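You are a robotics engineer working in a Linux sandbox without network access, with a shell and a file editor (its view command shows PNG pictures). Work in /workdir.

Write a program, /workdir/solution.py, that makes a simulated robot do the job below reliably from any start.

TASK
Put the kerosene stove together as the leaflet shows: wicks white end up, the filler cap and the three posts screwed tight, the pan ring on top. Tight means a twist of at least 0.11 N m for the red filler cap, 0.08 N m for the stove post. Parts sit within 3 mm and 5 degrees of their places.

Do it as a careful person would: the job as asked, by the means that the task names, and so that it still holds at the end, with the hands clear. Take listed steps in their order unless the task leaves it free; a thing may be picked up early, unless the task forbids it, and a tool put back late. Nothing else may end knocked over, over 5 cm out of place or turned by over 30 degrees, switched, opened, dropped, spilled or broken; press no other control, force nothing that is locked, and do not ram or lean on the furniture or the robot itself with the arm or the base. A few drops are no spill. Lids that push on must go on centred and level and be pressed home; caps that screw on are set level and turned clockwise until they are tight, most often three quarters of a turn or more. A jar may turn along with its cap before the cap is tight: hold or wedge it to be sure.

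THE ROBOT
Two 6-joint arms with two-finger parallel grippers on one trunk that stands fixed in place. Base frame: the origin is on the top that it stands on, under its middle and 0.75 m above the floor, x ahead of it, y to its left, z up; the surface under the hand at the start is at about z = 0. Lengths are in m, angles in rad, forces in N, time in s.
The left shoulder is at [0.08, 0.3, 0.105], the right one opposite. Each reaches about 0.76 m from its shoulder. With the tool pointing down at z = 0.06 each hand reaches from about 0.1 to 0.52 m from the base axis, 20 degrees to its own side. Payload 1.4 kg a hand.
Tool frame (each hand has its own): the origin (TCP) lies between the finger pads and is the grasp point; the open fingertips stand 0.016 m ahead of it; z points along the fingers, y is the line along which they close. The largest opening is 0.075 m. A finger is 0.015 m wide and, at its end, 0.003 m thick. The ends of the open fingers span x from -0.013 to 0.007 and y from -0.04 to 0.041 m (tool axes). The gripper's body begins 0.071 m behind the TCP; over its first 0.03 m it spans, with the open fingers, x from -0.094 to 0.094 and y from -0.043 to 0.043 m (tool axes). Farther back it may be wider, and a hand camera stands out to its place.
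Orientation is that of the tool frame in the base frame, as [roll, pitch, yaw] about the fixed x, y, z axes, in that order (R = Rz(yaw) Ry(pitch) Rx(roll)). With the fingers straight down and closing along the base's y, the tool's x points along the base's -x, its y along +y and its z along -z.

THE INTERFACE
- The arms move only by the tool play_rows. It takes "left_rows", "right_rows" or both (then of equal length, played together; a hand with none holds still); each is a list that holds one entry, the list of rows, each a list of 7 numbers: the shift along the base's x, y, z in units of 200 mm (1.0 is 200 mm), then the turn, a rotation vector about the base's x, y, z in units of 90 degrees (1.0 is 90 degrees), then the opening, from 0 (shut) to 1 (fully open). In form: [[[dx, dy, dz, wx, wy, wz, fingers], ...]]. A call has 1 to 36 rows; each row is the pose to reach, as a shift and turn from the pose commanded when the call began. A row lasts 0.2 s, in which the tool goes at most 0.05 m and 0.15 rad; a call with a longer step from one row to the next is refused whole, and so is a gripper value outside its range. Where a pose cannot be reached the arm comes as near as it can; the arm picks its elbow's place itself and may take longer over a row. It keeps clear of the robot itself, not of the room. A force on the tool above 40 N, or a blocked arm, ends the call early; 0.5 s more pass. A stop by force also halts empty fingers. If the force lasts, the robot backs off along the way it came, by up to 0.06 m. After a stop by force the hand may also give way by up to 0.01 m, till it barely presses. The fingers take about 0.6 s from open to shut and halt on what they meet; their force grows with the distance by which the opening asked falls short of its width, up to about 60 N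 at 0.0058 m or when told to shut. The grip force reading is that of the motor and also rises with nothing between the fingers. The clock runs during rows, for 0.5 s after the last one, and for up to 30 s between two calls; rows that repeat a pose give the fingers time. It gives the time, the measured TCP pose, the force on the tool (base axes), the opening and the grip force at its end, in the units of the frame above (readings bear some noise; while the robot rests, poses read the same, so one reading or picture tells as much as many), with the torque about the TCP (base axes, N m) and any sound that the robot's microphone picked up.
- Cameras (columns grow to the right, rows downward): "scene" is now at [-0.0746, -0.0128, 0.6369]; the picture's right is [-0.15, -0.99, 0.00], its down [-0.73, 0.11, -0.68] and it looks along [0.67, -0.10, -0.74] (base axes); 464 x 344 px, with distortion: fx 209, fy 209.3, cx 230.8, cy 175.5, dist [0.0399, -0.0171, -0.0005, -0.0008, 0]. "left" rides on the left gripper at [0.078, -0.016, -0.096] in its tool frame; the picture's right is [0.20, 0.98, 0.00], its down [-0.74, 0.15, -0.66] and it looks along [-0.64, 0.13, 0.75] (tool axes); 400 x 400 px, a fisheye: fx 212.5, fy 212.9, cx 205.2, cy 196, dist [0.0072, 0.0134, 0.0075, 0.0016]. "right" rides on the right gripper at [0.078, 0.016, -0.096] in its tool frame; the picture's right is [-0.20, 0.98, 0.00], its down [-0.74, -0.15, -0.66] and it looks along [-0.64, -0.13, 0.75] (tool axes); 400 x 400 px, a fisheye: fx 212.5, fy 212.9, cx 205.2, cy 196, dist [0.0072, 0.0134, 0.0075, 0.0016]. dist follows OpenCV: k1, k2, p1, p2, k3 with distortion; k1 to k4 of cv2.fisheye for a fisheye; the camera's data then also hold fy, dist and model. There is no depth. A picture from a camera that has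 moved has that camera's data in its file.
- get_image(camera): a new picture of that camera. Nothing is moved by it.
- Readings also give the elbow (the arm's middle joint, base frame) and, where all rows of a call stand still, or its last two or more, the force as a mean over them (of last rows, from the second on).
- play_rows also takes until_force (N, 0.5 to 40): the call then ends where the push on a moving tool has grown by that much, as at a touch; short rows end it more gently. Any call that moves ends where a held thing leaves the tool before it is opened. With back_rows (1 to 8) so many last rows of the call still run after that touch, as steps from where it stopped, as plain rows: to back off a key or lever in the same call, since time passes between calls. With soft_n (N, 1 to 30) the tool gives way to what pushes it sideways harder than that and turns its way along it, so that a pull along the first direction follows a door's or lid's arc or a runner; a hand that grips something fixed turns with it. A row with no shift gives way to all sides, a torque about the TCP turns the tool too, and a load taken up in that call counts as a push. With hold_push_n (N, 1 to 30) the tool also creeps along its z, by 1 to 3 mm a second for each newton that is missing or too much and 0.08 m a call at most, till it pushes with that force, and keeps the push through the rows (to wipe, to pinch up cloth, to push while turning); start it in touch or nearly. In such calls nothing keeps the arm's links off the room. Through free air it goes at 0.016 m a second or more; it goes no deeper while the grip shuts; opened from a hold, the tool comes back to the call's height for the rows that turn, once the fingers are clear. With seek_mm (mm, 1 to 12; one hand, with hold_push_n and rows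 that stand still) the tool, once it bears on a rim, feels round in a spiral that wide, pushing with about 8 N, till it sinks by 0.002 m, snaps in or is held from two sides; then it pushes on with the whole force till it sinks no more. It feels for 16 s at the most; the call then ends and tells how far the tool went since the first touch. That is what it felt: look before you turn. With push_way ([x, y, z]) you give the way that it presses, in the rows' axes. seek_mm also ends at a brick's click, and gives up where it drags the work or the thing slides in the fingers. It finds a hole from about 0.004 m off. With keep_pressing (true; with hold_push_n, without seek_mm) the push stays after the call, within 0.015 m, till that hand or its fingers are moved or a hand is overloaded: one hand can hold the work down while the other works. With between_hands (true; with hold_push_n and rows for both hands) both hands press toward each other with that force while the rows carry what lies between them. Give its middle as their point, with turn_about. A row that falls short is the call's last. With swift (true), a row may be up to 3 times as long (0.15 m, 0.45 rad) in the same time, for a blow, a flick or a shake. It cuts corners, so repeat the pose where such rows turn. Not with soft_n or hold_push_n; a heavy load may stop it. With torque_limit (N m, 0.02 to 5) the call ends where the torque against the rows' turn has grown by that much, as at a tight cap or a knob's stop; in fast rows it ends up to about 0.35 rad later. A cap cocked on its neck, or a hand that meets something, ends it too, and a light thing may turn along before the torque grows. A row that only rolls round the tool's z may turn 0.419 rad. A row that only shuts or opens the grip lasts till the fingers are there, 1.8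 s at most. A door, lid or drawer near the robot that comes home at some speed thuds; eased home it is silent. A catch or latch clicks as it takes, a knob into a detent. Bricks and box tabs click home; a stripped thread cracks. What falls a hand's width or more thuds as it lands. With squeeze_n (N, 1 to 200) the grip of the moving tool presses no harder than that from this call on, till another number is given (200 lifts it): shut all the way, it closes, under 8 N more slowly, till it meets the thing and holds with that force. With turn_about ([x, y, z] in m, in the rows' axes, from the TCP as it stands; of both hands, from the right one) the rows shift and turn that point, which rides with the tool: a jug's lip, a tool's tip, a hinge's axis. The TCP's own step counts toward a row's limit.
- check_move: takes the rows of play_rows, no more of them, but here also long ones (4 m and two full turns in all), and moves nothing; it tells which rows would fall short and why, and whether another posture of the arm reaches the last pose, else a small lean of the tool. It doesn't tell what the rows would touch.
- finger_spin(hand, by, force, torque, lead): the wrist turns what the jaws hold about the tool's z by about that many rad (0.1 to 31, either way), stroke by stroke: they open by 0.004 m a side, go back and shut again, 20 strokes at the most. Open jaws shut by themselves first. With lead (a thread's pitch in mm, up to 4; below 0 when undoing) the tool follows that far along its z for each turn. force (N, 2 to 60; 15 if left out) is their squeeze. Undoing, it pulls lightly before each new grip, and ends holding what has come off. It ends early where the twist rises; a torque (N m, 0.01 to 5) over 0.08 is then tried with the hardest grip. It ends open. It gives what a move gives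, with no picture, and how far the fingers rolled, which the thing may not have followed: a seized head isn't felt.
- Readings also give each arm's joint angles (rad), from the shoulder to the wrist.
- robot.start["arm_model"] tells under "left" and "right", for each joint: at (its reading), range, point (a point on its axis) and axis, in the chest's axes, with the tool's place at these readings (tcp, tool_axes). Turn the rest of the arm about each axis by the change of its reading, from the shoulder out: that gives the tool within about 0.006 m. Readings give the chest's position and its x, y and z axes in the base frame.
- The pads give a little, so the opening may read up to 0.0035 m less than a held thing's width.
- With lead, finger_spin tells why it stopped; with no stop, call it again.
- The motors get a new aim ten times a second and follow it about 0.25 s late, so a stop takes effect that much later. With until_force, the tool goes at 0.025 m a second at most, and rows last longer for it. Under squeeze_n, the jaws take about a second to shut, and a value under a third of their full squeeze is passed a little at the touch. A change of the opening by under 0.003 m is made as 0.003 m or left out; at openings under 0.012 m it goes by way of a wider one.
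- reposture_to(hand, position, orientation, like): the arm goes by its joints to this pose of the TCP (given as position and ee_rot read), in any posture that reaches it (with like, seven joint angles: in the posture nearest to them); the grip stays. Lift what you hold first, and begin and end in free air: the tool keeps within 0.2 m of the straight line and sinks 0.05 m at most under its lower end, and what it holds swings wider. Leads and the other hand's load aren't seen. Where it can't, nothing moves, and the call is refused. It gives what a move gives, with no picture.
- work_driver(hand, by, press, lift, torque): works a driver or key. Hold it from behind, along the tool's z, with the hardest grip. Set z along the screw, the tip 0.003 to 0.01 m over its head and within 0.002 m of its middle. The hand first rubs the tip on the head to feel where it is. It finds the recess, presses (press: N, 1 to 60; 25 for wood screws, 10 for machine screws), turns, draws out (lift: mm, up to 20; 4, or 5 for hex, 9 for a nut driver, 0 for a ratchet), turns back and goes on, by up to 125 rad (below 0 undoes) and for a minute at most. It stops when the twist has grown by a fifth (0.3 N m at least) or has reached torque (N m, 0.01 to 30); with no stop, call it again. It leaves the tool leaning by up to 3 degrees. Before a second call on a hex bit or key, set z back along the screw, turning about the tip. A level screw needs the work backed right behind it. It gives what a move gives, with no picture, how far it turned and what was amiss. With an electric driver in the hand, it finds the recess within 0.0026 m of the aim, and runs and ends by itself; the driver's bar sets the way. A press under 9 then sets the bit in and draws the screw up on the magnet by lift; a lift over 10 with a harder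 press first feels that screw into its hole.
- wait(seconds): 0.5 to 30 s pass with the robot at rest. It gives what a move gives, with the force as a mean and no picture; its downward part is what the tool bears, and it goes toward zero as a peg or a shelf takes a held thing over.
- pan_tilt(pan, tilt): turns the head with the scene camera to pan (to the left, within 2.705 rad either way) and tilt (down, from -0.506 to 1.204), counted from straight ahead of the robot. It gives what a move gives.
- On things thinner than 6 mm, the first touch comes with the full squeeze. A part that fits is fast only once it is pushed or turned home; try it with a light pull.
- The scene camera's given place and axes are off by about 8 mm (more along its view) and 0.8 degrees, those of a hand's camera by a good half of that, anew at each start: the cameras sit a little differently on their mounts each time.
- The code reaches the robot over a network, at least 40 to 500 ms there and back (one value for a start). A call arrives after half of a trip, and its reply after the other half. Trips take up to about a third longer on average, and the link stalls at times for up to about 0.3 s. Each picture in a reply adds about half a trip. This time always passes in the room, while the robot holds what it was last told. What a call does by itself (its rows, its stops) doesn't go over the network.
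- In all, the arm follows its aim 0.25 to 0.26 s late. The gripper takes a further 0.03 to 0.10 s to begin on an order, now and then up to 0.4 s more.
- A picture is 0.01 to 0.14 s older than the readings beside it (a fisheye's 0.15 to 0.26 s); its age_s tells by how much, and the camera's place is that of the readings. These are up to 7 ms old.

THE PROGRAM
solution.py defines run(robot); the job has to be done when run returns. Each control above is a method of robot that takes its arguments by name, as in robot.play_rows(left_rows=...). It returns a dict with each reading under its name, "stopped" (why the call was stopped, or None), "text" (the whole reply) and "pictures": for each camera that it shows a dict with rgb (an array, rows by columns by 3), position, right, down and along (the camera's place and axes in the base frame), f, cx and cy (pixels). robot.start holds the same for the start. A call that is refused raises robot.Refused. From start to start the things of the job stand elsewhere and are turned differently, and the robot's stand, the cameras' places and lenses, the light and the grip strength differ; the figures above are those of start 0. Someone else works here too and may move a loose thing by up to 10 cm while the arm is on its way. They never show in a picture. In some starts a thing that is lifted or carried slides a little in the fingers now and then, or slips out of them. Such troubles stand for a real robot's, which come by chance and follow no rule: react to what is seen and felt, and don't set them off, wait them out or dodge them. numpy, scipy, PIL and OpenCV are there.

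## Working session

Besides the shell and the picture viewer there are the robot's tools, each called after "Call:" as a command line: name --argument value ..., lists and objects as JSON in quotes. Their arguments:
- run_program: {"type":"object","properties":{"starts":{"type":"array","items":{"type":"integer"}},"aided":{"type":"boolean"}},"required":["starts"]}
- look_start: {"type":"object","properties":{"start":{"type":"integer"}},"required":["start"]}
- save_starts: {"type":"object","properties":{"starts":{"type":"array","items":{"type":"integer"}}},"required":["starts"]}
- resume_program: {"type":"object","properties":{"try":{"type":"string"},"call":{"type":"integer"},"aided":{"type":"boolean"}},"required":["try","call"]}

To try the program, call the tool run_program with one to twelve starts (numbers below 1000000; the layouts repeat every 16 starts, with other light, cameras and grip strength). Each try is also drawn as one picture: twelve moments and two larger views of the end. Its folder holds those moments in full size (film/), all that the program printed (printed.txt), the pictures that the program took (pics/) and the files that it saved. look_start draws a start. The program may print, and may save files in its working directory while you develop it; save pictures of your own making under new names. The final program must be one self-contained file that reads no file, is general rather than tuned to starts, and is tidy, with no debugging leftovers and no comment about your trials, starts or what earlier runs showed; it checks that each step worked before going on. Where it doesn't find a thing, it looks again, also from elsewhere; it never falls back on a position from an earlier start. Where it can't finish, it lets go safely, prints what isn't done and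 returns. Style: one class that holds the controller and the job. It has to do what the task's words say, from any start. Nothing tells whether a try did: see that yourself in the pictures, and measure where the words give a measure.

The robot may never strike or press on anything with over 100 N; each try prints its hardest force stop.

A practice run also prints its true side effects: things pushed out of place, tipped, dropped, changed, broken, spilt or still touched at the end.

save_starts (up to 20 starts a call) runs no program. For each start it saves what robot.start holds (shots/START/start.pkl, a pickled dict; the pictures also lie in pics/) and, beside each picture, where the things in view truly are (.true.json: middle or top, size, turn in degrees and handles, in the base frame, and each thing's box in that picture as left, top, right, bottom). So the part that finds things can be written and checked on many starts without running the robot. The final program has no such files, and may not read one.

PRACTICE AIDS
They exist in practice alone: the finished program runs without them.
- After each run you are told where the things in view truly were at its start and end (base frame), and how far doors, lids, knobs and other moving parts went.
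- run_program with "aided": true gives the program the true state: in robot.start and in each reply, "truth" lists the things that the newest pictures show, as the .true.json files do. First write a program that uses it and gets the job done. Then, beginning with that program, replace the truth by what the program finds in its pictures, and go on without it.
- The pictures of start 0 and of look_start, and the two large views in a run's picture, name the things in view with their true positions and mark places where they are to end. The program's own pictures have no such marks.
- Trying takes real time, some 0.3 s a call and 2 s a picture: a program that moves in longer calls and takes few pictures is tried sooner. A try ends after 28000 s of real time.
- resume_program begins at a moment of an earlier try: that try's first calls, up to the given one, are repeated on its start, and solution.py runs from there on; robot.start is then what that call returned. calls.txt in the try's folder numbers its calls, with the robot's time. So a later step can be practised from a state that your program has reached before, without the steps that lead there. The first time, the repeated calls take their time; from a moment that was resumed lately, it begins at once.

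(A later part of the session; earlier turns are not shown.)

```bash
cd /workdir && cat src/c_fit.py src/e_find.py
```

```text
# Matching outlines to pictures

def outline(body, view, spacing):
    """Points and directions along the edges that a body could show to a camera."""
    eye = within(body.pose, spot(view.pose))
    points, ways = [np.zeros((0, 3))], [np.zeros((0, 3))]

    def steps(length, middle, least):
        n = int(np.clip(length * view.focal[0] / np.linalg.norm(eye - middle) / spacing, least, 90))
        return (np.arange(n) + 0.5) / n

    def line(a, b):
        share = steps(np.linalg.norm(b - a), (a + b) / 2, 1)
        points.append(a + np.outer(share, b - a))
        ways.append(np.tile(unit(b - a), (len(share), 1)))

    for d in body.shape.drums:
        reach = np.hypot(eye[0] - d.x, eye[1] - d.y)
        for key, z, r in (("b", d.z0, d.r0), ("t", d.z1, d.r1), ("j", d.z0, d.bore0), ("i", d.z1, d.bore1)):
            if key in d.edges and (key != "i" or eye[2] - z > 0.15 * reach):
                angle = 2 * np.pi * steps(2 * np.pi * r, [d.x, d.y, z], 8)
                points.append(polar(r, angle, z) + [d.x, d.y, 0])
                ways.append(polar(1, angle + np.pi / 2))
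        if "s" in d.edges and reach > 1.1 * d.r0:
            for side in (-1, 1):
                angle = np.arctan2(eye[1] - d.y, eye[0] - d.x) + side * np.arccos(d.r0 / reach)
                line(polar(d.r0, angle, d.z0) + [d.x, d.y, 0], polar(d.r1, angle, d.z1) + [d.x, d.y, 0])
    for a, b in body.shape.lines:
        line(a, b)
    return placed(body.pose, np.vstack(points)), np.vstack(ways) @ body.pose[:3, :3].T


def hidden(points, eye, bodies):
    """Which points lie behind one of the bodies, seen from the eye."""
    out = np.zeros(len(points), bool)
    for body in bodies:
        x, y, z0, z1, outer, bore = body.shape.solids[:, :, None]
        start, slack = within(body.pose, points), 0.0004 - body.halo
        way = within(body.pose, eye) - start
        rise = np.where(np.abs(way[:, 2]) < 1e-6, 1e-6, way[:, 2])
        a, b = (z0 + slack - start[:, 2]) / rise, (z1 - slack - start[:, 2]) / rise
        first, last = np.maximum(np.minimum(a, b), 0), np.minimum(np.maximum(a, b), 1)
        px, py = start[:, 0] - x, start[:, 1] - y
        nearest = np.clip(-(px * way[:, 0] + py * way[:, 1]) / (way[:, 0] ** 2 + way[:, 1] ** 2 + 1e-12), first, last)
        radius = [np.hypot(px + t * way[:, 0], py + t * way[:, 1]) for t in (nearest, first, last)]
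        out |= ((first < last) & (radius[0] < outer - slack) & (np.maximum(*radius[1:]) > bore + slack)).any(0)
    return out


def shown(body, view, world, spacing=4.0):
    """The part of a body's outline that no body hides."""
    points, ways = outline(body, view, spacing)
    keep = ~hidden(points, spot(view.pose), [body] + [other for other in world if other is not body])
    return points[keep], ways[keep]


def across(view, points, ways):
    pixels = project(view, points)
    along = unit(project(view, points + 1e-4 * ways) - pixels)
    return pixels, np.stack([-along[..., 1], along[..., 0]], -1)


def agreement(view, points, ways, changes, blur):
    """How well an outline lies on the picture's edges after each of the given changes of pose."""
    field = cv2.GaussianBlur(view.grain, (0, 0), blur) * view.free[..., None]
    total = np.zeros(len(changes))
    for i in range(0, len(changes) if len(points) else 0, 1000):
        part = changes[i:i + 1000]
        pixels, n = across(view, placed(part, points), ways @ part[:, :3, :3].transpose(0, 2, 1))
        seen = sample(field, pixels)
        total[i:i + 1000] = (seen[..., 0] * (n[..., 0] ** 2 - n[..., 1] ** 2) + 2 * seen[..., 1] * n[..., 0] * n[..., 1]).sum(1)
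    return total


def wick_probes(body, view, world):
    """Unhidden points on and around a wick, and which of them lie on its brass tube."""
    toward = unit(within(body.pose, spot(view.pose)) * [1, 1, 0])
    z, aside = [values.ravel() for values in np.meshgrid(np.arange(-0.002, 0.059, 0.004), [-0.007, -0.0025, 0.0025, 0.007])]
    inside = np.abs(aside) < body.shape.radius
    points = placed(body.pose, np.outer(z, UP) + np.outer(aside, np.cross(UP, toward)) + np.outer(0.004 * inside, toward))
    keep = ~hidden(points, spot(view.pose), [other for other in world if other is not body])
    return points[keep], (inside & (z > 0) & (z < 0.052))[keep]


def support(body, poses, views, world, blur=1.0, spacing=4.0):
    """How well the views agree with a body in each of the trial poses: by its outline, and a wick by its colour too."""
    changes = poses @ inverse(body.pose)
    total = sum(agreement(view, *shown(body, view, world, spacing), changes, blur) for view in views)
    for view in views if body.kind == "wick" else ():
        points, brass = wick_probes(body, view, world)
        total += sample((view.brass - 0.5) * view.free, project(view, placed(changes, points))) @ np.where(brass, 2.0, -1.0)
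    return total


def best_pose(body, poses, views, world, blur=1.0, spacing=4.0):
    return poses[support(body, poses, views, world, blur, spacing).argmax()]


def shared_edges(view, earlier):
    """For each pixel, how much of its edge an earlier picture of the same camera has too."""
    return np.clip((view.grain * earlier.grain).sum(2) / ((view.grain ** 2).sum(2) + 0.02), 0, 1)[..., None]


def best_camera(view, poses, costs, bodies, world, blur, spacing):
    """That of the camera's trial poses from which the bodies agree best with its picture, counting their costs."""
    points, ways = map(np.vstack, zip(*[shown(body, view, world, spacing) for body in bodies]))
    return poses[(agreement(view, points, ways, view.pose @ inverse(poses), blur) - costs).argmax()]


def nearest_edges(view, pixels, normals, reach):
    """How far along its normal each outline point is from an edge in the picture, and that edge's strength."""
    steps = np.arange(-reach - 1, reach + 1.01, 0.25)
    side = np.c_[normals[:, 1], -normals[:, 0]]
    spots = pixels[:, None] + normals[:, None] * steps[:, None]
    profile = sum(sample(view.smooth, spots + k * side[:, None], cv2.INTER_CUBIC) for k in (-1.2, 0, 1.2)) / 3
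    slope = np.linalg.norm(profile[:, 4:] - profile[:, :-4], axis=2)
    steps = steps[3:-3]
    peak = (slope[:, 1:-1] >= slope[:, :-2]) & (slope[:, 1:-1] > slope[:, 2:])
    best = (np.sqrt(slope[:, 1:-1]) * peak * np.exp(-(steps / reach) ** 2)).argmax(1)
    row = np.arange(len(pixels))
    a, b, c = slope[row, best], slope[row, best + 1], slope[row, best + 2]
    offset = steps[best] + 0.125 * np.clip((a - c) / np.minimum(a - 2 * b + c, -1e-6), -1, 1)
    return offset, b * peak[row, best]


def spread(shift=0.0, lean=0.0, rise=None, yaw=None):
    """The covariance of a move."""
    return np.diag([shift, shift, shift if rise is None else rise, lean, lean, lean if yaw is None else yaw]) ** 2 + 1e-12 * AXES


def fit(views, bodies, spreads, world, reaches, believed=None):
    """Moves cameras and bodies together, each within its spread, until the outlines lie on the pictures' edges.

    Each body may also look a little thicker or thinner than it is. Each thing is left with the covariance of its
    pose (doubt) and the counts of its visible and matched outline points.
    """
    things = views + bodies
    stiffness = block_diag(*[block_diag(np.linalg.inv(covariance), 0.0003 ** -2) for covariance in spreads])
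    total = np.zeros((len(things), 7))
    if believed is not None:
        total[-1, :6] = move_between(believed, bodies[-1].pose)
    for reach in reaches:
        slopes, gaps, weights = [np.zeros((0, len(things), 7))], [[]], [[]]
        for v, view in enumerate(views):
            for b, body in enumerate(bodies, len(views)):
                points, ways = shown(body, view, world)
                keep = in_sight(view, points)
                points = points[keep]
                outward = unit(within(body.pose, points) * [1, 1, 0]) @ body.pose[:3, :3].T * (body.kind != "tank")
                points = points + total[b, 6] * outward
                pixels, normals = across(view, points, ways[keep])
                gap, strength = nearest_edges(view, pixels, normals, reach)
                pull = np.stack([((project(view, points + 1e-5 * e) - pixels) * normals).sum(1) for e in np.eye(3)], 1) / 1e-5
                slope = np.zeros((len(points), len(things), 7))
                slope[:, v, :6] = -np.c_[pull, np.cross(points - spot(view.pose), pull)]
                slope[:, b] = np.c_[pull, np.cross(points - spot(body.pose), pull), (pull * outward).sum(1)]
                slopes.append(slope)
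                gaps.append(gap)
                weights.append(np.clip((strength - 3) / 10, 0, 1))
        slopes, gaps, weights = np.vstack(slopes).reshape(-1, total.size), np.concatenate(gaps), np.concatenate(weights)
        step = np.zeros(total.size)
        for k in range(6):
            trust = weights / (1 + ((gaps - slopes @ step) / (reach * (0.6 if k < 2 else 0.3))) ** 2) / 0.8 ** 2
            normal = (slopes.T * trust) @ slopes + stiffness
            step = np.linalg.solve(normal, (slopes.T * trust) @ gaps - stiffness @ total.ravel())
        total += step.reshape(-1, 7)
        for thing, move in zip(things, step.reshape(-1, 7)):
            thing.pose = moved(thing.pose, move[:6])
    good = (np.abs(gaps - slopes @ step) < 0.8) & (weights > 0.2)
    doubt = np.linalg.inv(normal)
    for i, thing in enumerate(things):
        own = slice(7 * i, 7 * i + 6)
        mine = slopes[:, own].any(1)
        thing.doubt, thing.visible, thing.matched = doubt[own, own], mine.sum(), good[mine].sum()


def track(body, views, world, covariance):
    """Finds a body near its believed pose: tries many poses, closer and closer, then fits the best of them."""
    believed, root, best = body.pose, np.linalg.cholesky(covariance), np.zeros(6)
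    spacing = np.clip(60 * np.sqrt(body.shape.radius * body.shape.height) + 2, 3, 7)
    scatter = np.random.default_rng(0).normal(size=(4, 4000, 6)) * np.linspace(0, 1, 4000)[:, None] ** 0.3
    for steps, scale, blur in zip(scatter, (2.5, 1.2, 0.5, 0.2), (1.8, 1.3, 1.0, 0.8)):
        trials = best + scale * steps
        poses = moved(believed, trials @ root.T)
        choice = (support(body, poses, views, world, blur, spacing) - 6 * np.log1p((trials ** 2).sum(1) / 3)).argmax()
        best, body.pose = trials[choice], poses[choice]
    fit(views, [body], [spread()] * len(views) + [covariance * max(1, best @ best / 6)], world, (2.5, 2, 1.5, 1.5), believed)


# Finding things

BOARD_LEVEL = 0.009
RACK_LEVEL = 0.027
CERTAIN = 0.4
SYMMETRY = {"post": 60 * DEG, "ring": 120 * DEG}


def board_grid(step):
    """Places on the work top within reach of the arms."""
    return grid((AXES[0], 0.27, step), (AXES[1], 0.52, step))[:, :3] + [0.37, 0, 0]


def find_tank(view, yaw=0.0, span=np.pi):
    """The tank as the scene camera shows it: a green ring round a burner that isn't green."""
    red, green, blue = cv2.GaussianBlur(view.rgb, (0, 0), 1).transpose(2, 0, 1)
    paint = np.clip((green - 1.05 * red) / (green + 10) * 5, 0, 1) * (green > 0.85 * blue)
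    places = board_grid(0.006) + BOARD_LEVEL * UP
    ring = np.linspace(0, 2 * np.pi, 24, endpoint=False)
    top, burner, beside = [sample(paint, project(view, places[:, None] + polar(r, ring, z))).mean(1)
                           for r, z in ((0.102, 0.058), (0.045, 0.1), (0.15, 0.03))]
    score = top - burner - beside
    if score.max() < 0.2:
        return None
    tank = make_body("tank", yawed(yaw, places[score.argmax()]))
    tank.pose = best_pose(tank, moved(tank.pose, grid((AXES[0], 0.016, 0.002), (AXES[1], 0.016, 0.002))), [view], [], 0.7, 2)
    tank.pose = best_yaw(tank, [view], span, 2)
    fit([view], [tank], [spread(), spread(0.005, rise=0.005, yaw=0.05)], [], (2, 1.5, 1.5))
    tank.pose[2, 3] = BOARD_LEVEL
    return tank


def best_yaw(body, views, span, spacing):
    trials = [make_body(body.kind, body.pose @ yawed(angle)) for angle in np.arange(-span, span, 2 * DEG)]
    scores = [sum(agreement(view, *shown(trial, view, [], spacing), np.eye(4)[None], 0.7)[0] for view in views) for trial in trials]
    return trials[np.argmax(scores)].pose


def register(view, marks, others, span):
    """Corrects a camera's pose, which may be off by the given angle, by the tank and other marks; tells whether it could."""
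    right, down = np.pad(view.pose[:3, :2].T, ((0, 0), (3, 0)))
    moves = grid((right, span, 0.5 * DEG), (down, span, 0.5 * DEG), (AXES[2], 0.1 * span, 0.01))
    marks = [Data(**vars(mark)) for mark in marks]
    world = marks + others
    spreads = [spread(0.12 * span, 0.4 * span), spread()] + [spread(0.0004, 0.002, yaw=0.06)] * (len(marks) - 1)
    view.pose = best_camera(view, moved(view.pose, moves), 2 * (moves ** 2).sum(1) / span ** 2, marks, world, 1.2, 6)
    fit([view], marks, spreads, world, (5, 4, 3, 3, 2))
    angles = np.arange(-2 * span, 2.01 * span, 0.5 * DEG)
    round_tank = marks[0].pose @ yawed(angles) @ inverse(marks[0].pose)
    view.pose = best_camera(view, round_tank @ view.pose, 3 * (angles / span) ** 2, marks, world, 0.8, 3)
    fit([view], marks, spreads, world, (3, 2, 2, 1.5, 1.5))
    return view.matched > max(45, 0.5 * view.visible)


def scan(kind, views, world, places):
    """For each place, how well the views agree with an upright part there."""
    score = np.zeros(len(places))
    tiles = np.round(places[:, :2] / 0.08) @ [1, 100]
    for tile in np.unique(tiles):
        mine = tiles == tile
        body = make_body(kind, make_pose(places[mine].mean(0)))
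        count = 20
        for view in views:
            points, ways = shown(body, view, world, 5 + 70 * body.shape.radius)
            visible = in_sight(view, points).sum()
            if visible > 0.3 * len(points):
                score[mine] += agreement(view, points, ways, make_pose(places[mine] - spot(body.pose)), 1.5)
                count += visible
        score[mine] /= count ** 0.75
    return score


def scan_wicks(views, world, places):
    """For each place, how clearly the views show an upright wick there: a brass tube with an end that isn't brass."""
    total, count = np.zeros(len(places)), 0.12 * len(views)
    for view in views:
        low, high, tip = [sample(view.brass, project(view, places + z * UP)) for z in (0.032, 0.044, 0.058)]
        seen = in_sight(view, places + 0.04 * UP) & ~hidden(places + 0.04 * UP, spot(view.pose), world)
        total += seen * np.minimum(low, high) * (1 - tip)
        count += seen
    return total / count


def certainty(body, views, world):
    """How clearly the views show a part where it is believed to be; from CERTAIN on, it is there."""
    if body.kind == "wick":
        seen, counts = np.zeros(2), np.ones(2)
        for view in views:
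            points, brass = wick_probes(body, view, world)
            weights = np.array([brass, ~brass]) * in_sight(view, points) * 0.15 ** 2 / ((points - spot(view.pose)) ** 2).sum(1)
            seen, counts = seen + weights @ sample(view.brass, project(view, points)), counts + weights.sum(1)
        return (seen / counts) @ [1.5, -1.5]
    visible = sum(in_sight(view, shown(body, view, world)[0]).sum() for view in views)
    return support(body, body.pose[None], views, world, 0.7)[0] / (visible + 10)


def refine(body, views, world, span):
    """Corrects the place of an upright part, which may be off by the given distance."""
    trials = moved(body.pose, grid((AXES[0], span, 0.001), (AXES[1], span, 0.001)))
    body.pose = best_pose(body, trials, views, world, 0.8, 3)
    if body.kind in SYMMETRY:
        body.pose = best_yaw(body, views, SYMMETRY[body.kind] / 2, 3)
    fit(views, [body], [spread(0.001 * (len(views) > 1)) for _ in views] + [spread(0.003, rise=0, yaw=0.03)], world, (3, 2, 1.5))


def find_parts(kind, count, views, world):
    """Up to so many parts of a kind that stand on the board, or in the rack."""
    size, racked = SHAPES[kind].radius, kind == "wick"
    places = board_grid(0.0025 if racked else 0.004) + (BOARD_LEVEL + RACK_LEVEL * racked) * UP
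    places = places[distance_to([body for body in world if body.kind != "rack"], places + 0.01 * UP) > min(0.8 * size + 0.004, 0.05)]
    score = scan_wicks(views, world, places) if racked else scan(kind, views, world, places)
    found = []
    for _ in range(count + 3):
        body = make_body(kind, make_pose(places[score.argmax()]))
        score[np.linalg.norm(places - spot(body.pose), axis=1) < size + 0.018] = -1
        others = world + found + [make_body("rack", raised(body.pose, -RACK_LEVEL))] * racked
        refine(body, [Data(**vars(view)) for view in views], others, 0.004)
        if certainty(body, views, others) > 0.85 * CERTAIN:
            found.append(body)
        if len(found) == count:
            break
    return found


def calibrate(arm):
    """Finds an arm's errors from its sightings, the joint angles at which its camera's pose is known."""
    q, poses, doubts = map(np.array, zip(*arm.sightings))
    scales = np.linalg.inv(np.linalg.cholesky(doubts + spread(0.0006, 0.002)))

    def misfit(x):
        arm.errors = USUAL_ERRORS + x.reshape(4, 6) * ERROR_SPREAD
        return np.r_[x, (scales @ move_between(eye_pose(arm, q), poses)[..., None]).ravel()]

    misfit(least_squares(misfit, np.zeros(24), loss="soft_l1", f_scale=2, ftol=1e-4).x)
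```

```bash
cd /workdir && cat src/d_arm.py dev/harness.py dev/full.py dev/g23.py dev/seg.sh; ls; ls runs 2>/dev/null | tail -30
```

```text
# The arms. Joint angles are always as read; true_chain() tells where they really put the arm.

FULL_GAP = 0.075
FRICTION = np.array([0.007, 0.020, 0.016, 0.015, 0.016, 0.017])
STICTION = np.array([0.010, 0.016, 0.016, 0.013, 0.008, 0.007])
KICK_SCATTER = np.array([0.004, 0.002, 0.002, 0.0015, 0.001, 0.001])
# An arm's errors: the joints' offsets, their sag for each metre of lever, the camera's seat and the base's seat.
USUAL_ERRORS = np.array([[0] * 6, [0, 0.03, 0, 0.15, 0.1, 0], [0] * 6, [0] * 6])
ERROR_SPREAD = np.array([[0.04, 0.06, 0.08, 0.08, 0.05, 0.05], [0, 0.05, 0.05, 0.1, 0.1, 0],
                         [0.004] * 3 + [0.009] * 3, [0.02, 0.02, 0.01, 0.008, 0.008, 0]])
# A finger's cross-sections in the tool frame: z, x of the front and back edges, y of the inner and outer faces.
FINGER = np.array([[0.016, 0.004, -0.007, 0, 0.003], [0.008, 0.004, -0.014, 0, 0.004], [0, 0.004, -0.022, 0, 0.0055],
                   [-0.011, 0.004, -0.033, 0, 0.008], [-0.022, 0.004, -0.045, 0.001, 0.012],
                   [-0.035, 0.004, -0.06, 0.002, 0.018], [-0.048, 0.004, -0.07, 0.003, 0.025],
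                   [-0.06, 0.004, -0.075, 0.004, 0.028]])
# The rest of the left hand as balls (x, y, z, radius); the right one is its mirror image.
PALM = np.array([[x, y, -0.076, 0.018] for x in (-0.01, -0.04, -0.068) for y in (-0.03, 0, 0.03)]
                + [[-0.045, 0, z, 0.033] for z in (-0.105, -0.135, -0.17)]
                + [[x, -0.01, -0.122, 0.013] for x in (0, 0.025, 0.05)] + [[0.083, -0.016, -0.11, 0.021]])
WRIST = np.array([[-0.045, 0, -0.17]])
TRUNK = np.array([[0.005, 0, 0.06], [-0.09, 0, 0.3]])


def read_pose(reply, hand):
    return make_pose(reply[hand + "_position"], Rotation.from_euler("xyz", reply[hand + "_ee_rot"]).as_matrix())


def make_arm(start, hand):
    model = {key: np.array(value, float) for key, value in start["arm_model"][hand].items()}
    chest = make_pose(start["chest position"], np.array(start["chest axes"]).T)
    used = np.linalg.norm(model["axis"], axis=1) > 0.5
    arm = Data(hand=hand, side=1 if hand == "left" else -1, used=used, rest=model["at"][used], limits=model["range"][used].T,
               pivots=placed(chest, model["point"][used]), axes=unit(model["axis"][used]) @ chest[:3, :3].T,
               tool=chest @ make_pose(model["tcp"], Rotation.from_matrix(model["tool_axes"].T).as_matrix()),
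               mount=inverse(read_pose(start, hand)) @ camera_pose(start["pictures"][hand]),
               errors=USUAL_ERRORS, sightings=[], bias=np.eye(4), caution=0.0, adrift=False, droop=np.zeros(6),
               stiction=np.array([STICTION] * 2), gap=start[hand + "_finger_gap"], held=None, grip=None)
    screws = np.zeros((6, 4, 4))
    screws[:, :3, :3] = np.cross(np.eye(3), arm.axes[:, None])
    screws[:, :3, 3] = np.cross(arm.pivots, arm.axes)
    arm.screws = screws
    arm.q = arm.aim = joints_for(arm, read_pose(start, hand), arm.rest, as_read=True)[0]
    arm.opening = arm.ordered = min(arm.gap, FULL_GAP)
    return arm


def chain(arm, q):
    """The tool's pose, the joints' pivots and the joints' axes for any stack of joint angles."""
    angle = (q - arm.rest)[..., None, None]
    steps = np.eye(4) + np.sin(angle) * arm.screws + (1 - np.cos(angle)) * (arm.screws @ arm.screws)
    for j in range(1, 6):
        steps[..., j, :, :] = steps[..., j - 1, :, :] @ steps[..., j, :, :]
    rots = steps[..., :3, :3]
    return steps[..., 5, :, :] @ arm.tool, (rots @ arm.pivots[..., None])[..., 0] + spot(steps), (rots @ arm.axes[..., None])[..., 0]


def true_chain(arm, q):
    pose, pivots, axes = chain(arm, q)
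    weight = 0.4 * spot(pose) + 0.6 * pivots[..., 5, :]
    pose, pivots, axes = chain(arm, q + arm.errors[0] - arm.errors[1] * np.cross(axes, weight[..., None, :] - pivots)[..., 2])
    base = arm.bias @ moved(make_pose(arm.pivots[0]), arm.errors[3]) @ make_pose(-arm.pivots[0])
    return base @ pose, placed(base, pivots), axes @ base[:3, :3].T


def tool_pose(arm, q=None):
    return true_chain(arm, arm.q if q is None else q)[0]


def eye_pose(arm, q=None):
    return tool_pose(arm, q) @ moved(arm.mount, arm.errors[2])


def jacobian(point, pivots, axes):
    return np.swapaxes(np.concatenate([np.cross(axes, point[..., None, :] - pivots), axes], -1), -1, -2)


def leeway(arm, q):
    """How far joint angles stay from their limits, and from bringing the wrist over the base, where the arm flips."""
    wrist = placed(chain(arm, q)[0], WRIST)[..., 0, :] - arm.pivots[0]
    ahead = (wrist * polar(1, q[..., 0] * arm.axes[0, 2])).sum(-1)
    return np.minimum(np.minimum(q - arm.limits[0], arm.limits[1] - q).min(-1), 4 * (ahead - 0.07))


def joints_for(arm, poses, seed=None, as_read=False):
    """The joint angles for a stack of tool poses, and their leeway (negative: out of reach)."""
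    q = np.broadcast_to(arm.rest if seed is None else seed, poses.shape[:-2] + (6,)).copy()
    if seed is None:
        wrist = placed(poses, WRIST)[..., 0, :] - arm.pivots[0]
        q[..., 0] = np.arctan2(wrist[..., 1], wrist[..., 0]) * arm.axes[0, 2]
    for _ in range(25):
        now, pivots, axes = (chain if as_read else true_chain)(arm, q)
        miss, slope = move_between(now, poses), jacobian(spot(now), pivots, axes)
        if np.abs(miss).max() < 1e-5:
            break
        back = np.swapaxes(slope, -1, -2)
        step = (back @ np.linalg.solve(slope @ back + 1e-4 * AXES, miss[..., None]))[..., 0]
        q += step / np.maximum(1, np.abs(step).max(-1, keepdims=True) / 0.4)
    return q, np.where(np.abs(miss).max(-1) < 5e-4, leeway(arm, q), -1.0)


def effort(arm, path):
    """The size of each step along a path of joint angles; 2 is the most that one row may take."""
    steps = move_between(chain(arm, path[:-1])[0], chain(arm, path[1:])[0])
    return np.maximum(np.linalg.norm(steps[:, :3], axis=1) / 0.025, np.linalg.norm(steps[:, 3:], axis=1) / 0.075)


def finger_points(gap, side):
    """Balls (x, y, z, radius) that stand for one finger, in the tool frame."""
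    return np.array([[x, side * (gap / 2 + (inner + outer) / 2), z, (outer - inner) / 2]
                     for z, front, back, inner, outer in FINGER for half in [min(outer - inner, front - back) / 2]
                     for x in np.linspace(front - half, back + half, int(2 + (front - back) / 0.018))])


def hand_balls(arm, gap):
    return np.vstack([finger_points(gap, -1), finger_points(gap, 1), PALM * [1, arm.side, 1, 1]])


def arm_balls(arm, q, local, thickness=0.05):
    """The middles and radii of the given balls that ride on the tool, and of balls along the forearm and wrist."""
    pose, pivots, _ = true_chain(arm, q)
    forearm = [pivots[..., 2, :] + share * (pivots[..., 3, :] - pivots[..., 2, :]) for share in (0, 0.33, 0.67, 1)]
    links = np.stack(forearm + [pivots[..., 4, :]], -2)
    return np.concatenate([placed(pose, local[:, :3]), links], -2), np.r_[local[:, 3], [thickness] * 5]


def self_room(arm, q):
    """How far the hand and its camera are from where the robot stops them for fear of its upper arm or its trunk."""
    pose, pivots, _ = chain(arm, q)
    points, gaps = placed(pose, np.array([[0.083, -0.016 * arm.side, -0.11], [-0.045, 0, -0.064]])), []
    for foot, top, radii in ((pivots[..., 1:2, :], pivots[..., 2:3, :], [0.065, 0.128]), (*TRUNK, [0.05, 0.09])):
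        share = np.clip(((points - foot) * (top - foot)).sum(-1) / ((top - foot) ** 2).sum(-1), 0, 1)
        gaps.append(np.linalg.norm(points - foot - share[..., None] * (top - foot), axis=-1) - radii)
    return np.minimum(*gaps).min(-1)


def hand_pieces(arm):
    """The corners of convex pieces that enclose the hand, in the base frame."""
    pose, margin = tool_pose(arm), 0.002
    for side in (-1, 1):
        corners = np.array([[[x, side * (arm.gap / 2 + y), z + margin] for x in (front + margin, back - margin)
                             for y in (inner - margin, outer + margin)] for z, front, back, inner, outer in FINGER])
        for a, b in zip(corners, corners[1:]):
            yield placed(pose, np.vstack([a, b]))
    ball = unit(grid(*[(axis, 1, 1) for axis in AXES[:3]])[:, :3])
    for middle, radius in zip(*arm_balls(arm, arm.q, PALM[:-4] * [1, arm.side, 1, 1])):
        yield middle + 1.25 * radius * ball


# ---- dev harness (not part of the solution) ----
import pickle, time, os, glob, traceback
np.set_printoptions(precision=4, suppress=True, linewidth=170, legacy='1.25')
LOG = []
def say(*a):
    with open('log.txt', 'a') as f: __import__('builtins').print('[%d]' % Spy.count, *a, file=f)
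class Spy:
    count = 0
    def __init__(s, robot): s.robot = robot; s.start = robot.start; s.Refused = robot.Refused; s.last = robot.start; s.truth = robot.start.get('truth')
    def __getattr__(s, name):
        def call(**kw):
            o = getattr(s.robot, name)(**kw); Spy.count += 1
            d = dict(o)
            if d.get('pictures'): d['pictures'] = {c: {**p, 'rgb': cv2.imencode('.png', np.asarray(p['rgb'], np.uint8))[1]} for c, p in d['pictures'].items()}
            with open('log.pkl', 'ab') as f: pickle.dump((Spy.count, name, kw, d), f)
            LOG.append(name)
            if 'left_position' in o: s.last = o
            if o.get('truth'): s.truth = o['truth']
            odd = {k: o[k] for k in o if k not in s.start and k not in ('taken', 'truth') and 'joints allow' not in k and 'mean force' not in k or k == 'stopped' and o[k]}
            if odd: say('  !!', name, odd)
            return o
        return call
def checkpoint(b, name):
    pickle.dump((Spy.count, {k: v for k, v in b.__dict__.items() if k not in ('robot', 'reply')}), open(f'cp_{name}.pkl', 'wb')); say('checkpoint', name)
def restore(robot, path):
    b = StoveBuilder.__new__(StoveBuilder); Spy.count, d = pickle.load(open(path, 'rb')); b.__dict__.update(d); b.robot = robot; b.reply = robot.start
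    for body in b.world() + [a.held for a in b.arms if a.held]: body.shape = SHAPES[body.kind]
    return b
def watch(name, after=None):
    f = getattr(StoveBuilder, name)
    def g(self, *a, **k):
        n, t = Spy.count, time.process_time(); r = f(self, *a, **k)
        say(name, 'calls', Spy.count - n, 'cpu %.1f' % (time.process_time() - t), after(self, r, *a, **k) if after else ''); return r
    setattr(StoveBuilder, name, g)
def mm(m): return (np.r_[m[:3] * 1000, m[3:] / DEG]).round(1)
def run(robot):
    spy = Spy(robot); t = time.time(); pickle.dump(robot.start, open('log.pkl', 'wb'))
    try: experiment(spy)
    except Exception: say(traceback.format_exc()); print(traceback.format_exc()[-600:])
    finally:
        print('calls', Spy.count, 'pics', LOG.count('get_image'), 'real', round(time.time() - t), 'cpu', round(time.process_time()), 'MB', __import__('resource').getrusage(0).ru_maxrss // 1000)
NAMES = {'wick tube':'wick','wide pierced sleeve':'wide','narrow pierced sleeve':'narrow','black pan ring':'ring','heat shield':'shield','flame spreader':'spreader','red filler cap':'cap','stove post':'post'}
def START(): return int(os.getcwd().split('start')[-1].split('_')[0].split('/')[0])
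def known_layout(b):
    B = lambda k, x, y, z=0.: make_body(k, b.tank.pose @ make_pose([x - .32, y, z]))
    b.loose = []; b.add_loose([B('cap', .365, .185), B('narrow', .255, -.245), B('wide', .27, -.355), B('shield', .385, .32), B('spreader', .23, -.165), B('ring', .44, -.275)] + [B('post', .487, y) for y in (.08, 0, -.08)] + [B('wick', .26, .17 + .042 * i, .027) for i in range(6)])
def part(b, kind): return [x for x in b.loose if x.kind == kind][0]
def tell(b, name):
    T = [t for t in b.robot.truth or [] if NAMES.get(t['name'], 'tank') == name and t['name'] in list(NAMES) + ['stove tank']]
    say('   truth', name, [{k: v for k, v in t.items() if k not in ('name', 'size', 'box')} for t in T if np.hypot(t['centre'][0] - .32, t['centre'][1]) < .16])
VIEWS = []
def keep_views(b, tag, views, bodies):
    import copy
    VIEWS.append((Spy.count, tag, [Data(**{k: (v.astype(np.uint8) if k == 'rgb' else v) for k, v in w.__dict__.items() if k not in ('smooth', 'grain', 'arm')}) for w in views], [Data(kind=x.kind, pose=x.pose) for x in bodies], [Data(kind=x.kind, pose=x.pose) for x in b.world()]))
    with open('views.pkl', 'ab') as f: pickle.dump(VIEWS.pop(), f)
    return ''
def az(T): return round(yaw_of(T @ yawed(np.pi)) / DEG)
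def rel(b, pose): return mm(move_between(np.eye(4), inverse(b.tank.pose) @ pose))
def truth_near(b, body):
    T = b.robot.truth or []; tank = [t for t in T if t['name'] == 'stove tank']
    T = [t for t in T if NAMES.get(t['name']) == body.kind]
    if not T or not tank: return ''
    c = np.array(tank[0]['centre'][:2]); t = min(T, key=lambda t: np.linalg.norm(t['centre'][:2] - c - within(b.tank.pose, spot(body.pose))[:2]))
    return 'TRUE', ((t['centre'][:2] - c) * 1000).round(), round(t['foot_top_z'][0] * 1000 - 9), 'tilt', t['tilt'], 'yaw', t['yaw'], 'tank', c, tank[0]['yaw']
def standard_watches():
    G = globals(); R = []
    def wrap(name, after):
        f = G[name]
        def g(*a, **k):
            r = f(*a, **k); after(r, *a, **k); return r
        G[name] = g
    wrap('register', lambda r, view, *a: R.append('%s%d/%d' % ('' if r else 'UNSURE', view.matched, view.visible)))
    def regs(): out = 'reg ' + ' '.join(R[-4:]); R.clear(); return out
    C = []
    wrap('certainty', lambda r, body, views, world: C.append((r, views, body.pose)))
    G['print'] = lambda *a, **k: (say('PRINT', *a), __import__('builtins').print(*a, **k))
    watch('travel', lambda b, r, arm, goal: (arm.hand, mm(move_between(goal, tool_pose(arm)))[:3], 't', b.robot.last['time_s']))
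    watch('glide', lambda b, r, arm, goal, *a, **k: (arm.hand, r, mm(move_between(goal, tool_pose(arm)))))
    watch('lift', lambda b, r, arm, h: (arm.hand, round(h, 3), 'z', spot(tool_pose(arm))[2].round(3)))
    watch('settle', lambda b, r, arm, goal, point, *a: mm(move_between(goal @ make_pose(point), tool_pose(arm) @ make_pose(point))))
    watch('set_fingers', lambda b, r, arm, *a, **k: (arm.hand, 'gap', arm.gap, b.robot.last[arm.hand + '_grasp_force']))
    watch('stroke', lambda b, r, P, *a, **k: (not b.reply['stopped'], round(r / DEG), 'F' if 'torque_limit' in k else '' if 'swift' in k else 'X', round(P.body.turned / DEG), 'gap', P.arm.gap, mm(move_between(b.tank.pose @ raised(P.site, HOLDS[P.body.kind].seat), tool_pose(P.arm) @ P.arm.grip))[:5], 't', b.robot.last['time_s']))
    watch('survey', lambda b, r, v: [(x.kind, rel(b, x.pose)[:2]) for x in b.loose if x.kind != 'rack'])
    watch('look_for', lambda b, r, kind, p: [(x.kind, rel(b, x.pose)) for x in b.loose if x.kind == kind])
    watch('find_stove', lambda b, r: (mm(move_between(np.eye(4), b.tank.pose)), regs()))
    f = StoveBuilder.pick
    def pick(b, P):
        x = P.body; say('=== PICK', x.kind, P.arm.hand, 'score %.2f' % P.score, 'pitch %.0f' % (np.arccos(-P.grip[2, 2]) / DEG), 'az', az(x.pose @ P.turn @ P.grip), az(P.site @ P.grip), 'sweep', round(P.sweep / DEG), rel(b, x.pose)[:3], 't', b.robot.last['time_s']); C.clear()
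        try: f(b, P)
        finally:
            if C: say('picked', 'cert %.2f' % C[-1][0], rel(b, x.pose), 'gap', P.arm.gap, truth_near(b, x)[:5], keep_views(b, 'pick', C[-1][1], [x]))
    StoveBuilder.pick = pick
    watch('find_held', lambda b, r, arm, *a: (regs(), [(v.matched, v.visible) for v in r], 'at', rel(b, arm.held.pose), 'pinch', mm(np.r_[within(arm.grip, PINCH), 0, 0, 0])[:3], truth_near(b, arm.held)[:5], keep_views(b, 'held', r, [arm.held])))
    watch('put', lambda b, r, P: ('t', b.robot.last['time_s']))
    g = StoveBuilder.check_seat
    def seat(b, P):
        C.clear(); S = b.tank.pose @ raised(P.site, HOLDS[P.body.kind].seat)
        try: return g(b, P)
        finally:
            if C: say('SEAT', P.body.kind, regs(), 'cert %.2f' % C[-1][0], mm(move_between(S, C[-1][2])), truth_near(b, P.body), 'mine', mm(move_between(np.eye(4), b.tank.pose))[[0, 1, 5]], 't', b.robot.last['time_s'], keep_views(b, 'seat', C[-1][1], [P.body]))
    StoveBuilder.check_seat = seat
    m = StoveBuilder.mount
    def mount(b, kind, site): checkpoint(b, 'step%d' % len(b.fitted)); m(b, kind, site)
    StoveBuilder.mount = mount
def experiment(robot):
    standard_watches(); StoveBuilder(robot).build()
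exec(open('/workdir/dev/w.py').read())
b=builder('015_start43','step12'); S=stream('/workdir/runs/015_start43/log.pkl'); next(S)
for n,name,kw,o in S:
    if n in (465,477): b.read(o); print(n,[a.q for a in b.arms],[spot(tool_pose(a)) for a in b.arms])
    if n==477: break
L,R=b.arms; b.loose=[x for x in b.loose if x.kind!='post']; R.opening=FULL_GAP
goal=b.posture(R,0.0,0.26,0.25,30,-25); end=joints_for(R,goal)[0]; print(end)
line=R.q+np.linspace(0,1,13)[:,None]*(end-R.q); local=b.balls(R,FULL_GAP)
print('elbow',b.elbow_room(R,line,local,L.q)); print('room',b.room(R,line,local)); print('self',self_room(R,line)); print('leeway',leeway(R,line))
b.follow=lambda *a,**k:True
for s in range(5):
    b.chance=np.random.default_rng(s)
    try: b.travel(R,goal); print('ok')
    except RuntimeError as e: print(e)
#!/bin/sh
# seg.sh RUN FROMCALL TOCALL [width]: the log between two calls
awk -v a=$2 -v b=$3 '{n=substr($1,2)+0; if(n>=a && n<=b) print}' /workdir/runs/$1/log.txt | sed -E "s/array//g; s/ cpu [0-9.]+//; s/[][(),']//g; s/ +/ /g; s/ None//; s/calls /c/" | cut -c1-${4:-170}
build.sh
dev
old
pics
runs
shots
solution.py
src
start0
tmp
012_start11
012_start12
012_start15
012_start4
012_start7
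012_start9
013_start16
013_start17
013_start18
013_start19
013_start20
013_start21
013_start22
013_start24
013_start27
013_start28
013_start29
013_start31
015_start32
015_start33
015_start34
015_start35
015_start36
015_start37
015_start38
015_start39
015_start41
015_start43
015_start44
015_start47
```

```bash
cd /workdir && for d in runs/015_*; do echo "== $d"; grep -v '^calls' $d/printed.txt | cut -c1-160 | uniq -c | head -14; done
```

```text
== runs/015_start32
      2 the heat shield isn't home
      1 the pan ring slipped out of the right hand
      1 The stove is assembled.
== runs/015_start33
      1 The stove is assembled.
== runs/015_start34
      2 the post isn't home
      1 The stove is assembled.
== runs/015_start35
      2 the pan ring won't go on
      1 The stove is assembled.
== runs/015_start36
      1 the right hand can't reach its goal
      1 the post isn't where it was
      1 the post isn't at its site
      5 the post isn't where it was
      1 Stopped: the post can't be fitted. Not fitted: post, post, post, heat shield, pan ring
== runs/015_start37
      1 The stove is assembled.
== runs/015_start38
      1 the post won't go on
      1 The stove is assembled.
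== runs/015_start39
      1 The stove is assembled.
== runs/015_start41
      1 the heat shield slipped out of the left hand
      6 no heat shield is to be found
      1 Stopped: the heat shield can't be fitted. Not fitted: heat shield, pan ring
== runs/015_start43
      2 the right hand finds no clear way
      5 the post isn't where it was
      1 Stopped: the post can't be fitted. Not fitted: post, heat shield, pan ring
== runs/015_start44
      2 the post isn't home
      2 the right hand has lost its grip on the post
      1 the post isn't home
      1 the right hand has lost its grip on the post
      1 the post isn't home
      1 Stopped: the post can't be fitted. Not fitted: post, heat shield, pan ring
== runs/015_start47
      1 The stove is assembled.
```

```bash
cd /workdir && grep -n "set_down\|PRINT\|=== PICK" runs/015_start43/log.txt | sed -n 10,60p | cut -c1-200; ./dev/seg.sh 015_start43 470 540
```

```text
225:[289] === PICK spreader right score 1.73 pitch 34 az 20 50 sweep 0 [ -87.3 -168.1   -0. ] t 608.2
247:[313] === PICK post left score 1.06 pitch 42 az -58 -50 sweep 120 [166.8  79.4  -0. ] t 649.1
286:[374] === PICK post right score 0.97 pitch 50 az 57 60 sweep 60 [166.9 -85.5  -0. ] t 845.9
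338:[456] === PICK post left score 0.79 pitch 28 az -64 -70 sweep 60 [168.2  -2.9  -0. ] t 1110.3
356:[479] PRINT the right hand finds no clear way
372:[502] PRINT the right hand finds no clear way
381:[511] === PICK post right score 0.80 pitch 35 az 61 50 sweep 60 [170.8  -0.3  -0.7] t 1227.3
385:[514] PRINT the post isn't where it was
393:[523] === PICK post left score 1.01 pitch 28 az 4 -70 sweep 60 [262.2 469.7  -0. ] t 1253.5
396:[525] PRINT the post isn't where it was
405:[535] === PICK post left score 1.01 pitch 28 az 40 -70 sweep 60 [144.4 482.6   0. ] t 1279.9
408:[537] PRINT the post isn't where it was
416:[546] === PICK post left score 1.01 pitch 28 az 40 -70 sweep 60 [145.5 480.8  -0. ] t 1301.5
419:[548] PRINT the post isn't where it was
427:[557] === PICK post left score 1.01 pitch 28 az 40 -70 sweep 60 [147.  481.6   0. ] t 1323.2
430:[559] PRINT the post isn't where it was
431:[559] PRINT Stopped: the post can't be fitted. Not fitted: post, heat shield, pan ring
433:[560] PRINT calls 560 pics 189 real 2665 cpu 89 MB 319
471 find_held c2 reg 152/189 142/173 251/348 148 170 94 127 at -41.5 -75. 87. 1.4 -0.2 -68.7 pinch -0.2 -1.8 121.6 TRUE -44. -75. 87 tilt 1 
473 settle c2 0.6 -0. 2. 1.6 0.8 4. 
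475 find_held c2 reg 141/194 254/350 148 170 99 127 at -45.4 -78.5 89.2 0.1 0. -66.4 pinch -0.1 -1.7 121.6 TRUE -46. -77. 89 tilt 1 
475 settle c0 -0.2 -0.3 1.7 1.5 0.7 3.6
477 glide c1 left True 1. -1.5 3.1 -0.5 -0.9 -0.4
479 find_held c2 reg 102/150 246/339 155 171 110 133 at -44.9 -78. 67.9 0.5 -0.7 -71.2 pinch -0.1 -1.6 123.1 TRUE -46. -77. 69 tilt 0 
479 put c15 t 1155.7
479 PRINT the right hand finds no clear way
480 lift c1 left 0.037 z 0.235
481 travel c1 left 3. 0.3 2.6 t 1167.5
482 travel c1 right 3. -0.5 -1.7 t 1171.4
484 find_stove c4 271.8 9.1 9. 0. 0. -2.3 reg 166/206 203/221
485 travel c1 right 0.5 -0.2 2.7 t 1176.0
487 travel c1 left -0.2 3.2 4.2 t 1181.9
489 glide c1 left True 0.8 2.2 1.3 -0.1 -0.1 0.3
491 find_held c2 reg 154/194 136/178 249/342 147 168 114 125 at -41.6 -88.2 91.1 -2.9 -5.6 -68.6 pinch 0.2 -1.5 121.3 TRUE -47. -80. 90 tilt 6 
492 glide c1 left True -2. 2.1 4.2 -0.8 -0.3 -0.7
495 settle c3 -0.1 0.4 0.7 -0.2 -0.3 -1.3
497 find_held c2 reg 150/185 242/338 153 168 95 128 at -46.8 -77.9 87.7 -0.7 -2. -71.4 pinch 0.4 -1.3 121.2 TRUE -50. -75. 87 tilt 2 
498 settle c1 0. -0.3 1.7 -0.3 -1.1 -2.3
500 glide c1 left True -1.4 0.5 3.5 -0.4 -0.3 -0.5
502 find_held c2 reg 138/173 224/319 153 167 101 133 at -45. -77.8 68.2 0.3 -0.6 -70.8 pinch 0.1 -1.5 122.5 TRUE -48. -77. 69 tilt 0 
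502 put c18 t 1200.4
502 PRINT the right hand finds no clear way
503 lift c1 left 0.037 z 0.246
504 travel c1 left 2. 0.3 3. t 1211.4
505 travel c1 right -0.1 -1.4 -3.5 t 1215.2
507 find_stove c4 272. 9.1 9. 0. 0. -2.6 reg 162/205 210/226
508 travel c1 left 1.3 -0.2 1.7 t 1220.0
509 glide c1 left True -4. 4.3 10.8 -0.2 0.2 0.2
510 set_fingers c1 left gap 0.0403 0.1
511 lift c1 left 0.04 z 0.193
511 === PICK post right score 0.80 pitch 35 az 61 50 sweep 60 170.8 -0.3 -0.7 t 1227.3
512 travel c1 left 2.4 0.5 2.3 t 1231.8
513 travel c1 right -2.1 0.3 0.8 t 1237.3
514 picked cert 0.10 165.6 4.9 -0.6 -0. -0.1 63.8 gap 0.0403 TRUE 90. -4. 64 tilt 0 
514 PRINT the post isnt where it was
515 set_fingers c1 right gap 0.0403 0.1
516 lift c1 right 0.04 z 0.219
517 travel c1 right -0.9 0.6 -0.2 t 1245.4
519 find_stove c3 272. 9.2 9. -0. 0. -2.7 reg 155/205 203/221
520 travel c1 right -1.5 0.1 -1.9 t 1249.7
522 travel c1 left 1.9 0.2 -3.3 t 1253.5
523 look_for c4 post 262.2 469.7 -0. -0. -0. 6.6
523 === PICK post left score 1.01 pitch 28 az 4 -70 sweep 60 262.2 469.7 -0. t 1253.5
524 travel c1 left 5.4 0.7 -0.4 t 1260.8
525 picked cert 0.27 261.6 447.9 -0.1 -0.4 0. 1.1 gap 0.0403 TRUE 145. 91. 0 tilt 90 
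525 PRINT the post isnt where it was
526 set_fingers c1 left gap 0.0403 0.1
527 lift c1 left 0.04 z 0.205
528 travel c1 left -2.1 0.3 -2.1 t 1268.7
529 travel c1 right 1. -0.4 1.2 t 1272.0
531 find_stove c4 271. 8.8 9. 0. 0. -3.1 reg 172/216 200/221
532 travel c1 left 2.4 -1. -2.3 t 1276.8
534 travel c1 left 0. -1. -1.3 t 1279.9
535 look_for c4 post 144.4 482.6 0. 0. 0. -16.9
535 === PICK post left score 1.01 pitch 28 az 40 -70 sweep 60 144.4 482.6 0. t 1279.9
536 travel c1 left 2.4 -1.6 -1.4 t 1285.4
537 picked cert 0.35 158.7 475.2 0.1 -0.2 -0.1 42.7 gap 0.04 TRUE 145. 91. 0 tilt 90 
537 PRINT the post isnt where it was
538 set_fingers c1 left gap 0.04 0.0
539 lift c1 left 0.04 z 0.217
540 travel c1 left 0.7 2. 0.4 t 1293.8
```

```bash
cd /workdir && grep -n "PRINT\|=== PICK post" runs/015_start36/log.txt | head -8 | cut -c1-200; ./dev/seg.sh 015_start36 372 432
```

```text
250:[331] === PICK post right score 1.20 pitch 42 az 54 40 sweep 120 [167.4 -80.3  -0. ] t 695.2
287:[403] PRINT the right hand can't reach its goal
290:[406] === PICK post right score 1.18 pitch 42 az 40 40 sweep 120 [90. -0. 73.] t 797.6
293:[408] PRINT the post isn't where it was
297:[414] PRINT the post isn't at its site
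303:[419] === PICK post right score 1.16 pitch 42 az 38 40 sweep 120 [-131.4   15.5   -0. ] t 823.4
307:[422] PRINT the post isn't where it was
315:[431] === PICK post right score 1.19 pitch 42 az 59 40 sweep 120 [-132.3   17.6    0. ] t 850.6
374 settle c3 -0.2 -0. -0.6 3.3 -0.2 -5.9
376 find_held c2 reg UNSURE44/47 223/290 51 67 88 134 at 89.6 0. 80.5 3.2 -2.1 34.3 pinch 0.1 -0.5 128.1 TRUE 91. 8. 85 tilt 2 
380 settle c4 -0.3 -0.5 -0.2 3.5 -0.3 -5.8
382 find_held c2 reg UNSURE40/47 234/293 52 75 90 134 at 89.2 -0.8 81. 3.4 -2.2 34.4 pinch 0.9 -0.7 128.3 TRUE 91. 8. 86 tilt 3 
384 settle c2 -0. -0. -0.2 3.6 -0.6 -5.4
386 glide c1 right True 1. 0.1 1. 0.4 -0.3 -0.3
388 find_held c2 reg 48/59 208/276 53 78 124 139 at 93.2 6. 68.8 0.6 -1. 42.5 pinch -1.8 -0.2 128.8 TRUE 95. 14. 72 tilt 1 
389 glide c1 right True 1.5 0.6 1.6 0.8 -0.4 -0.2
391 find_held c2 reg UNSURE39/46 228/301 82 100 121 138 at 91.6 1.3 89.7 0.4 -0.4 40. pinch -1.9 -0.3 128.2 TRUE 94. 11. 92 tilt 1 
393 settle c2 0.2 0.3 1.9 -0.7 1.2 0.5
395 find_held c2 reg UNSURE38/45 227/302 83 101 113 137 at 90.5 -0.2 89.4 0.1 -0.2 40.6 pinch -2.1 -0.2 128.3 TRUE 93. 10. 92 tilt 2 
397 settle c2 -0.6 0.1 1. -0.8 1.4 0.8
399 glide c1 right True 0.2 0.6 7.1 0.6 -0.6 0.1
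401 find_held c2 reg UNSURE39/59 220/281 54 77 113 139 at 91. 1.3 73. 0.3 -0.6 40.3 pinch -2.4 -0.2 128.5 TRUE 93. 10. 76 tilt 1 
401 put c60 t 783.4
402 travel c1 left -0.2 -1.5 3. t 789.3
403 stroke c1 True 60 60 gap 0.0146 8.3 6.1 9.6 2.5 -1.4 t 792.7
403 PRINT the right hand cant reach its goal
404 travel c1 right 3. -1.1 0.6 t 797.6
406 find_stove c3 333.3 -56. 9. 0. 0. -0.2 reg 125/154 188/224
406 === PICK post right score 1.18 pitch 42 az 40 40 sweep 120 90. -0. 73. t 797.6
407 travel c1 right -1.2 1. 2.1 t 802.9
408 picked cert 0.32 87.1 25. 73. 0. 0. 39.8 gap 0.0405 TRUE 168. -1. 0 tilt 0 
408 PRINT the post isnt where it was
409 travel c1 right -0.9 -0.5 5.6 t 807.0
411 find_stove c3 333.5 -55.4 9. 0. -0. -0.4 reg 134/165 184/234
412 travel c1 right 0.4 -0.5 -1.6 t 811.6
414 PRINT the post isnt at its site
414 SEAT post reg 132/165 221/266 cert 0.21 7.4 -4.1 -3.7 2.7 2.3 78.3 TRUE 138. -59. -4 tilt 90 yaw 169.0 tank 0.32 -0.049 -90.0 mine 333.5 -55.4 -0.4 t 811.6 
415 travel c1 right 1.8 1.1 -1. t 816.1
417 travel c1 right 2.3 1.2 3.4 t 819.4
418 travel c1 left -1.1 1.8 -3.1 t 823.4
419 look_for c5 post 167. 79.5 -0. -0. -0. 1.6 post 167.9 -0.4 -0. 0. 0. -0.9 post -131.4 15.5 -0. -0. 0. -21.4
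419 === PICK post right score 1.16 pitch 42 az 38 40 sweep 120 -131.4 15.5 -0. t 823.4
420 travel c1 left -0.9 -0.1 1.5 t 828.5
421 travel c1 right 0.4 2.6 0.3 t 835.1
422 picked cert 0.03 -129.7 33.6 0.6 0.1 0.1 29.2 gap 0.0389 TRUE 138. -59. -4 tilt 90 
422 PRINT the post isnt where it was
423 set_fingers c1 right gap 0.0389 0.1
424 lift c1 right 0.04 z 0.216
425 travel c1 right -4.2 -0.2 0.9 t 843.2
427 find_stove c3 333.1 -55.6 9. -0. -0. -0.5 reg 129/160 195/238
428 travel c1 right 2.5 3. 0. t 847.6
430 travel c1 right -0.4 2.6 0.3 t 850.6
431 look_for c4 post 167.2 80.1 -0. -0. -0. 1.7 post 168.3 0.2 -0. 0. 0. -0.8 post -132.3 17.6 0. -0. -0. -0.3
431 === PICK post right score 1.19 pitch 42 az 59 40 sweep 120 -132.3 17.6 0. t 850.6
432 travel c1 right -0.7 -0.3 5.4 t 856.8
```

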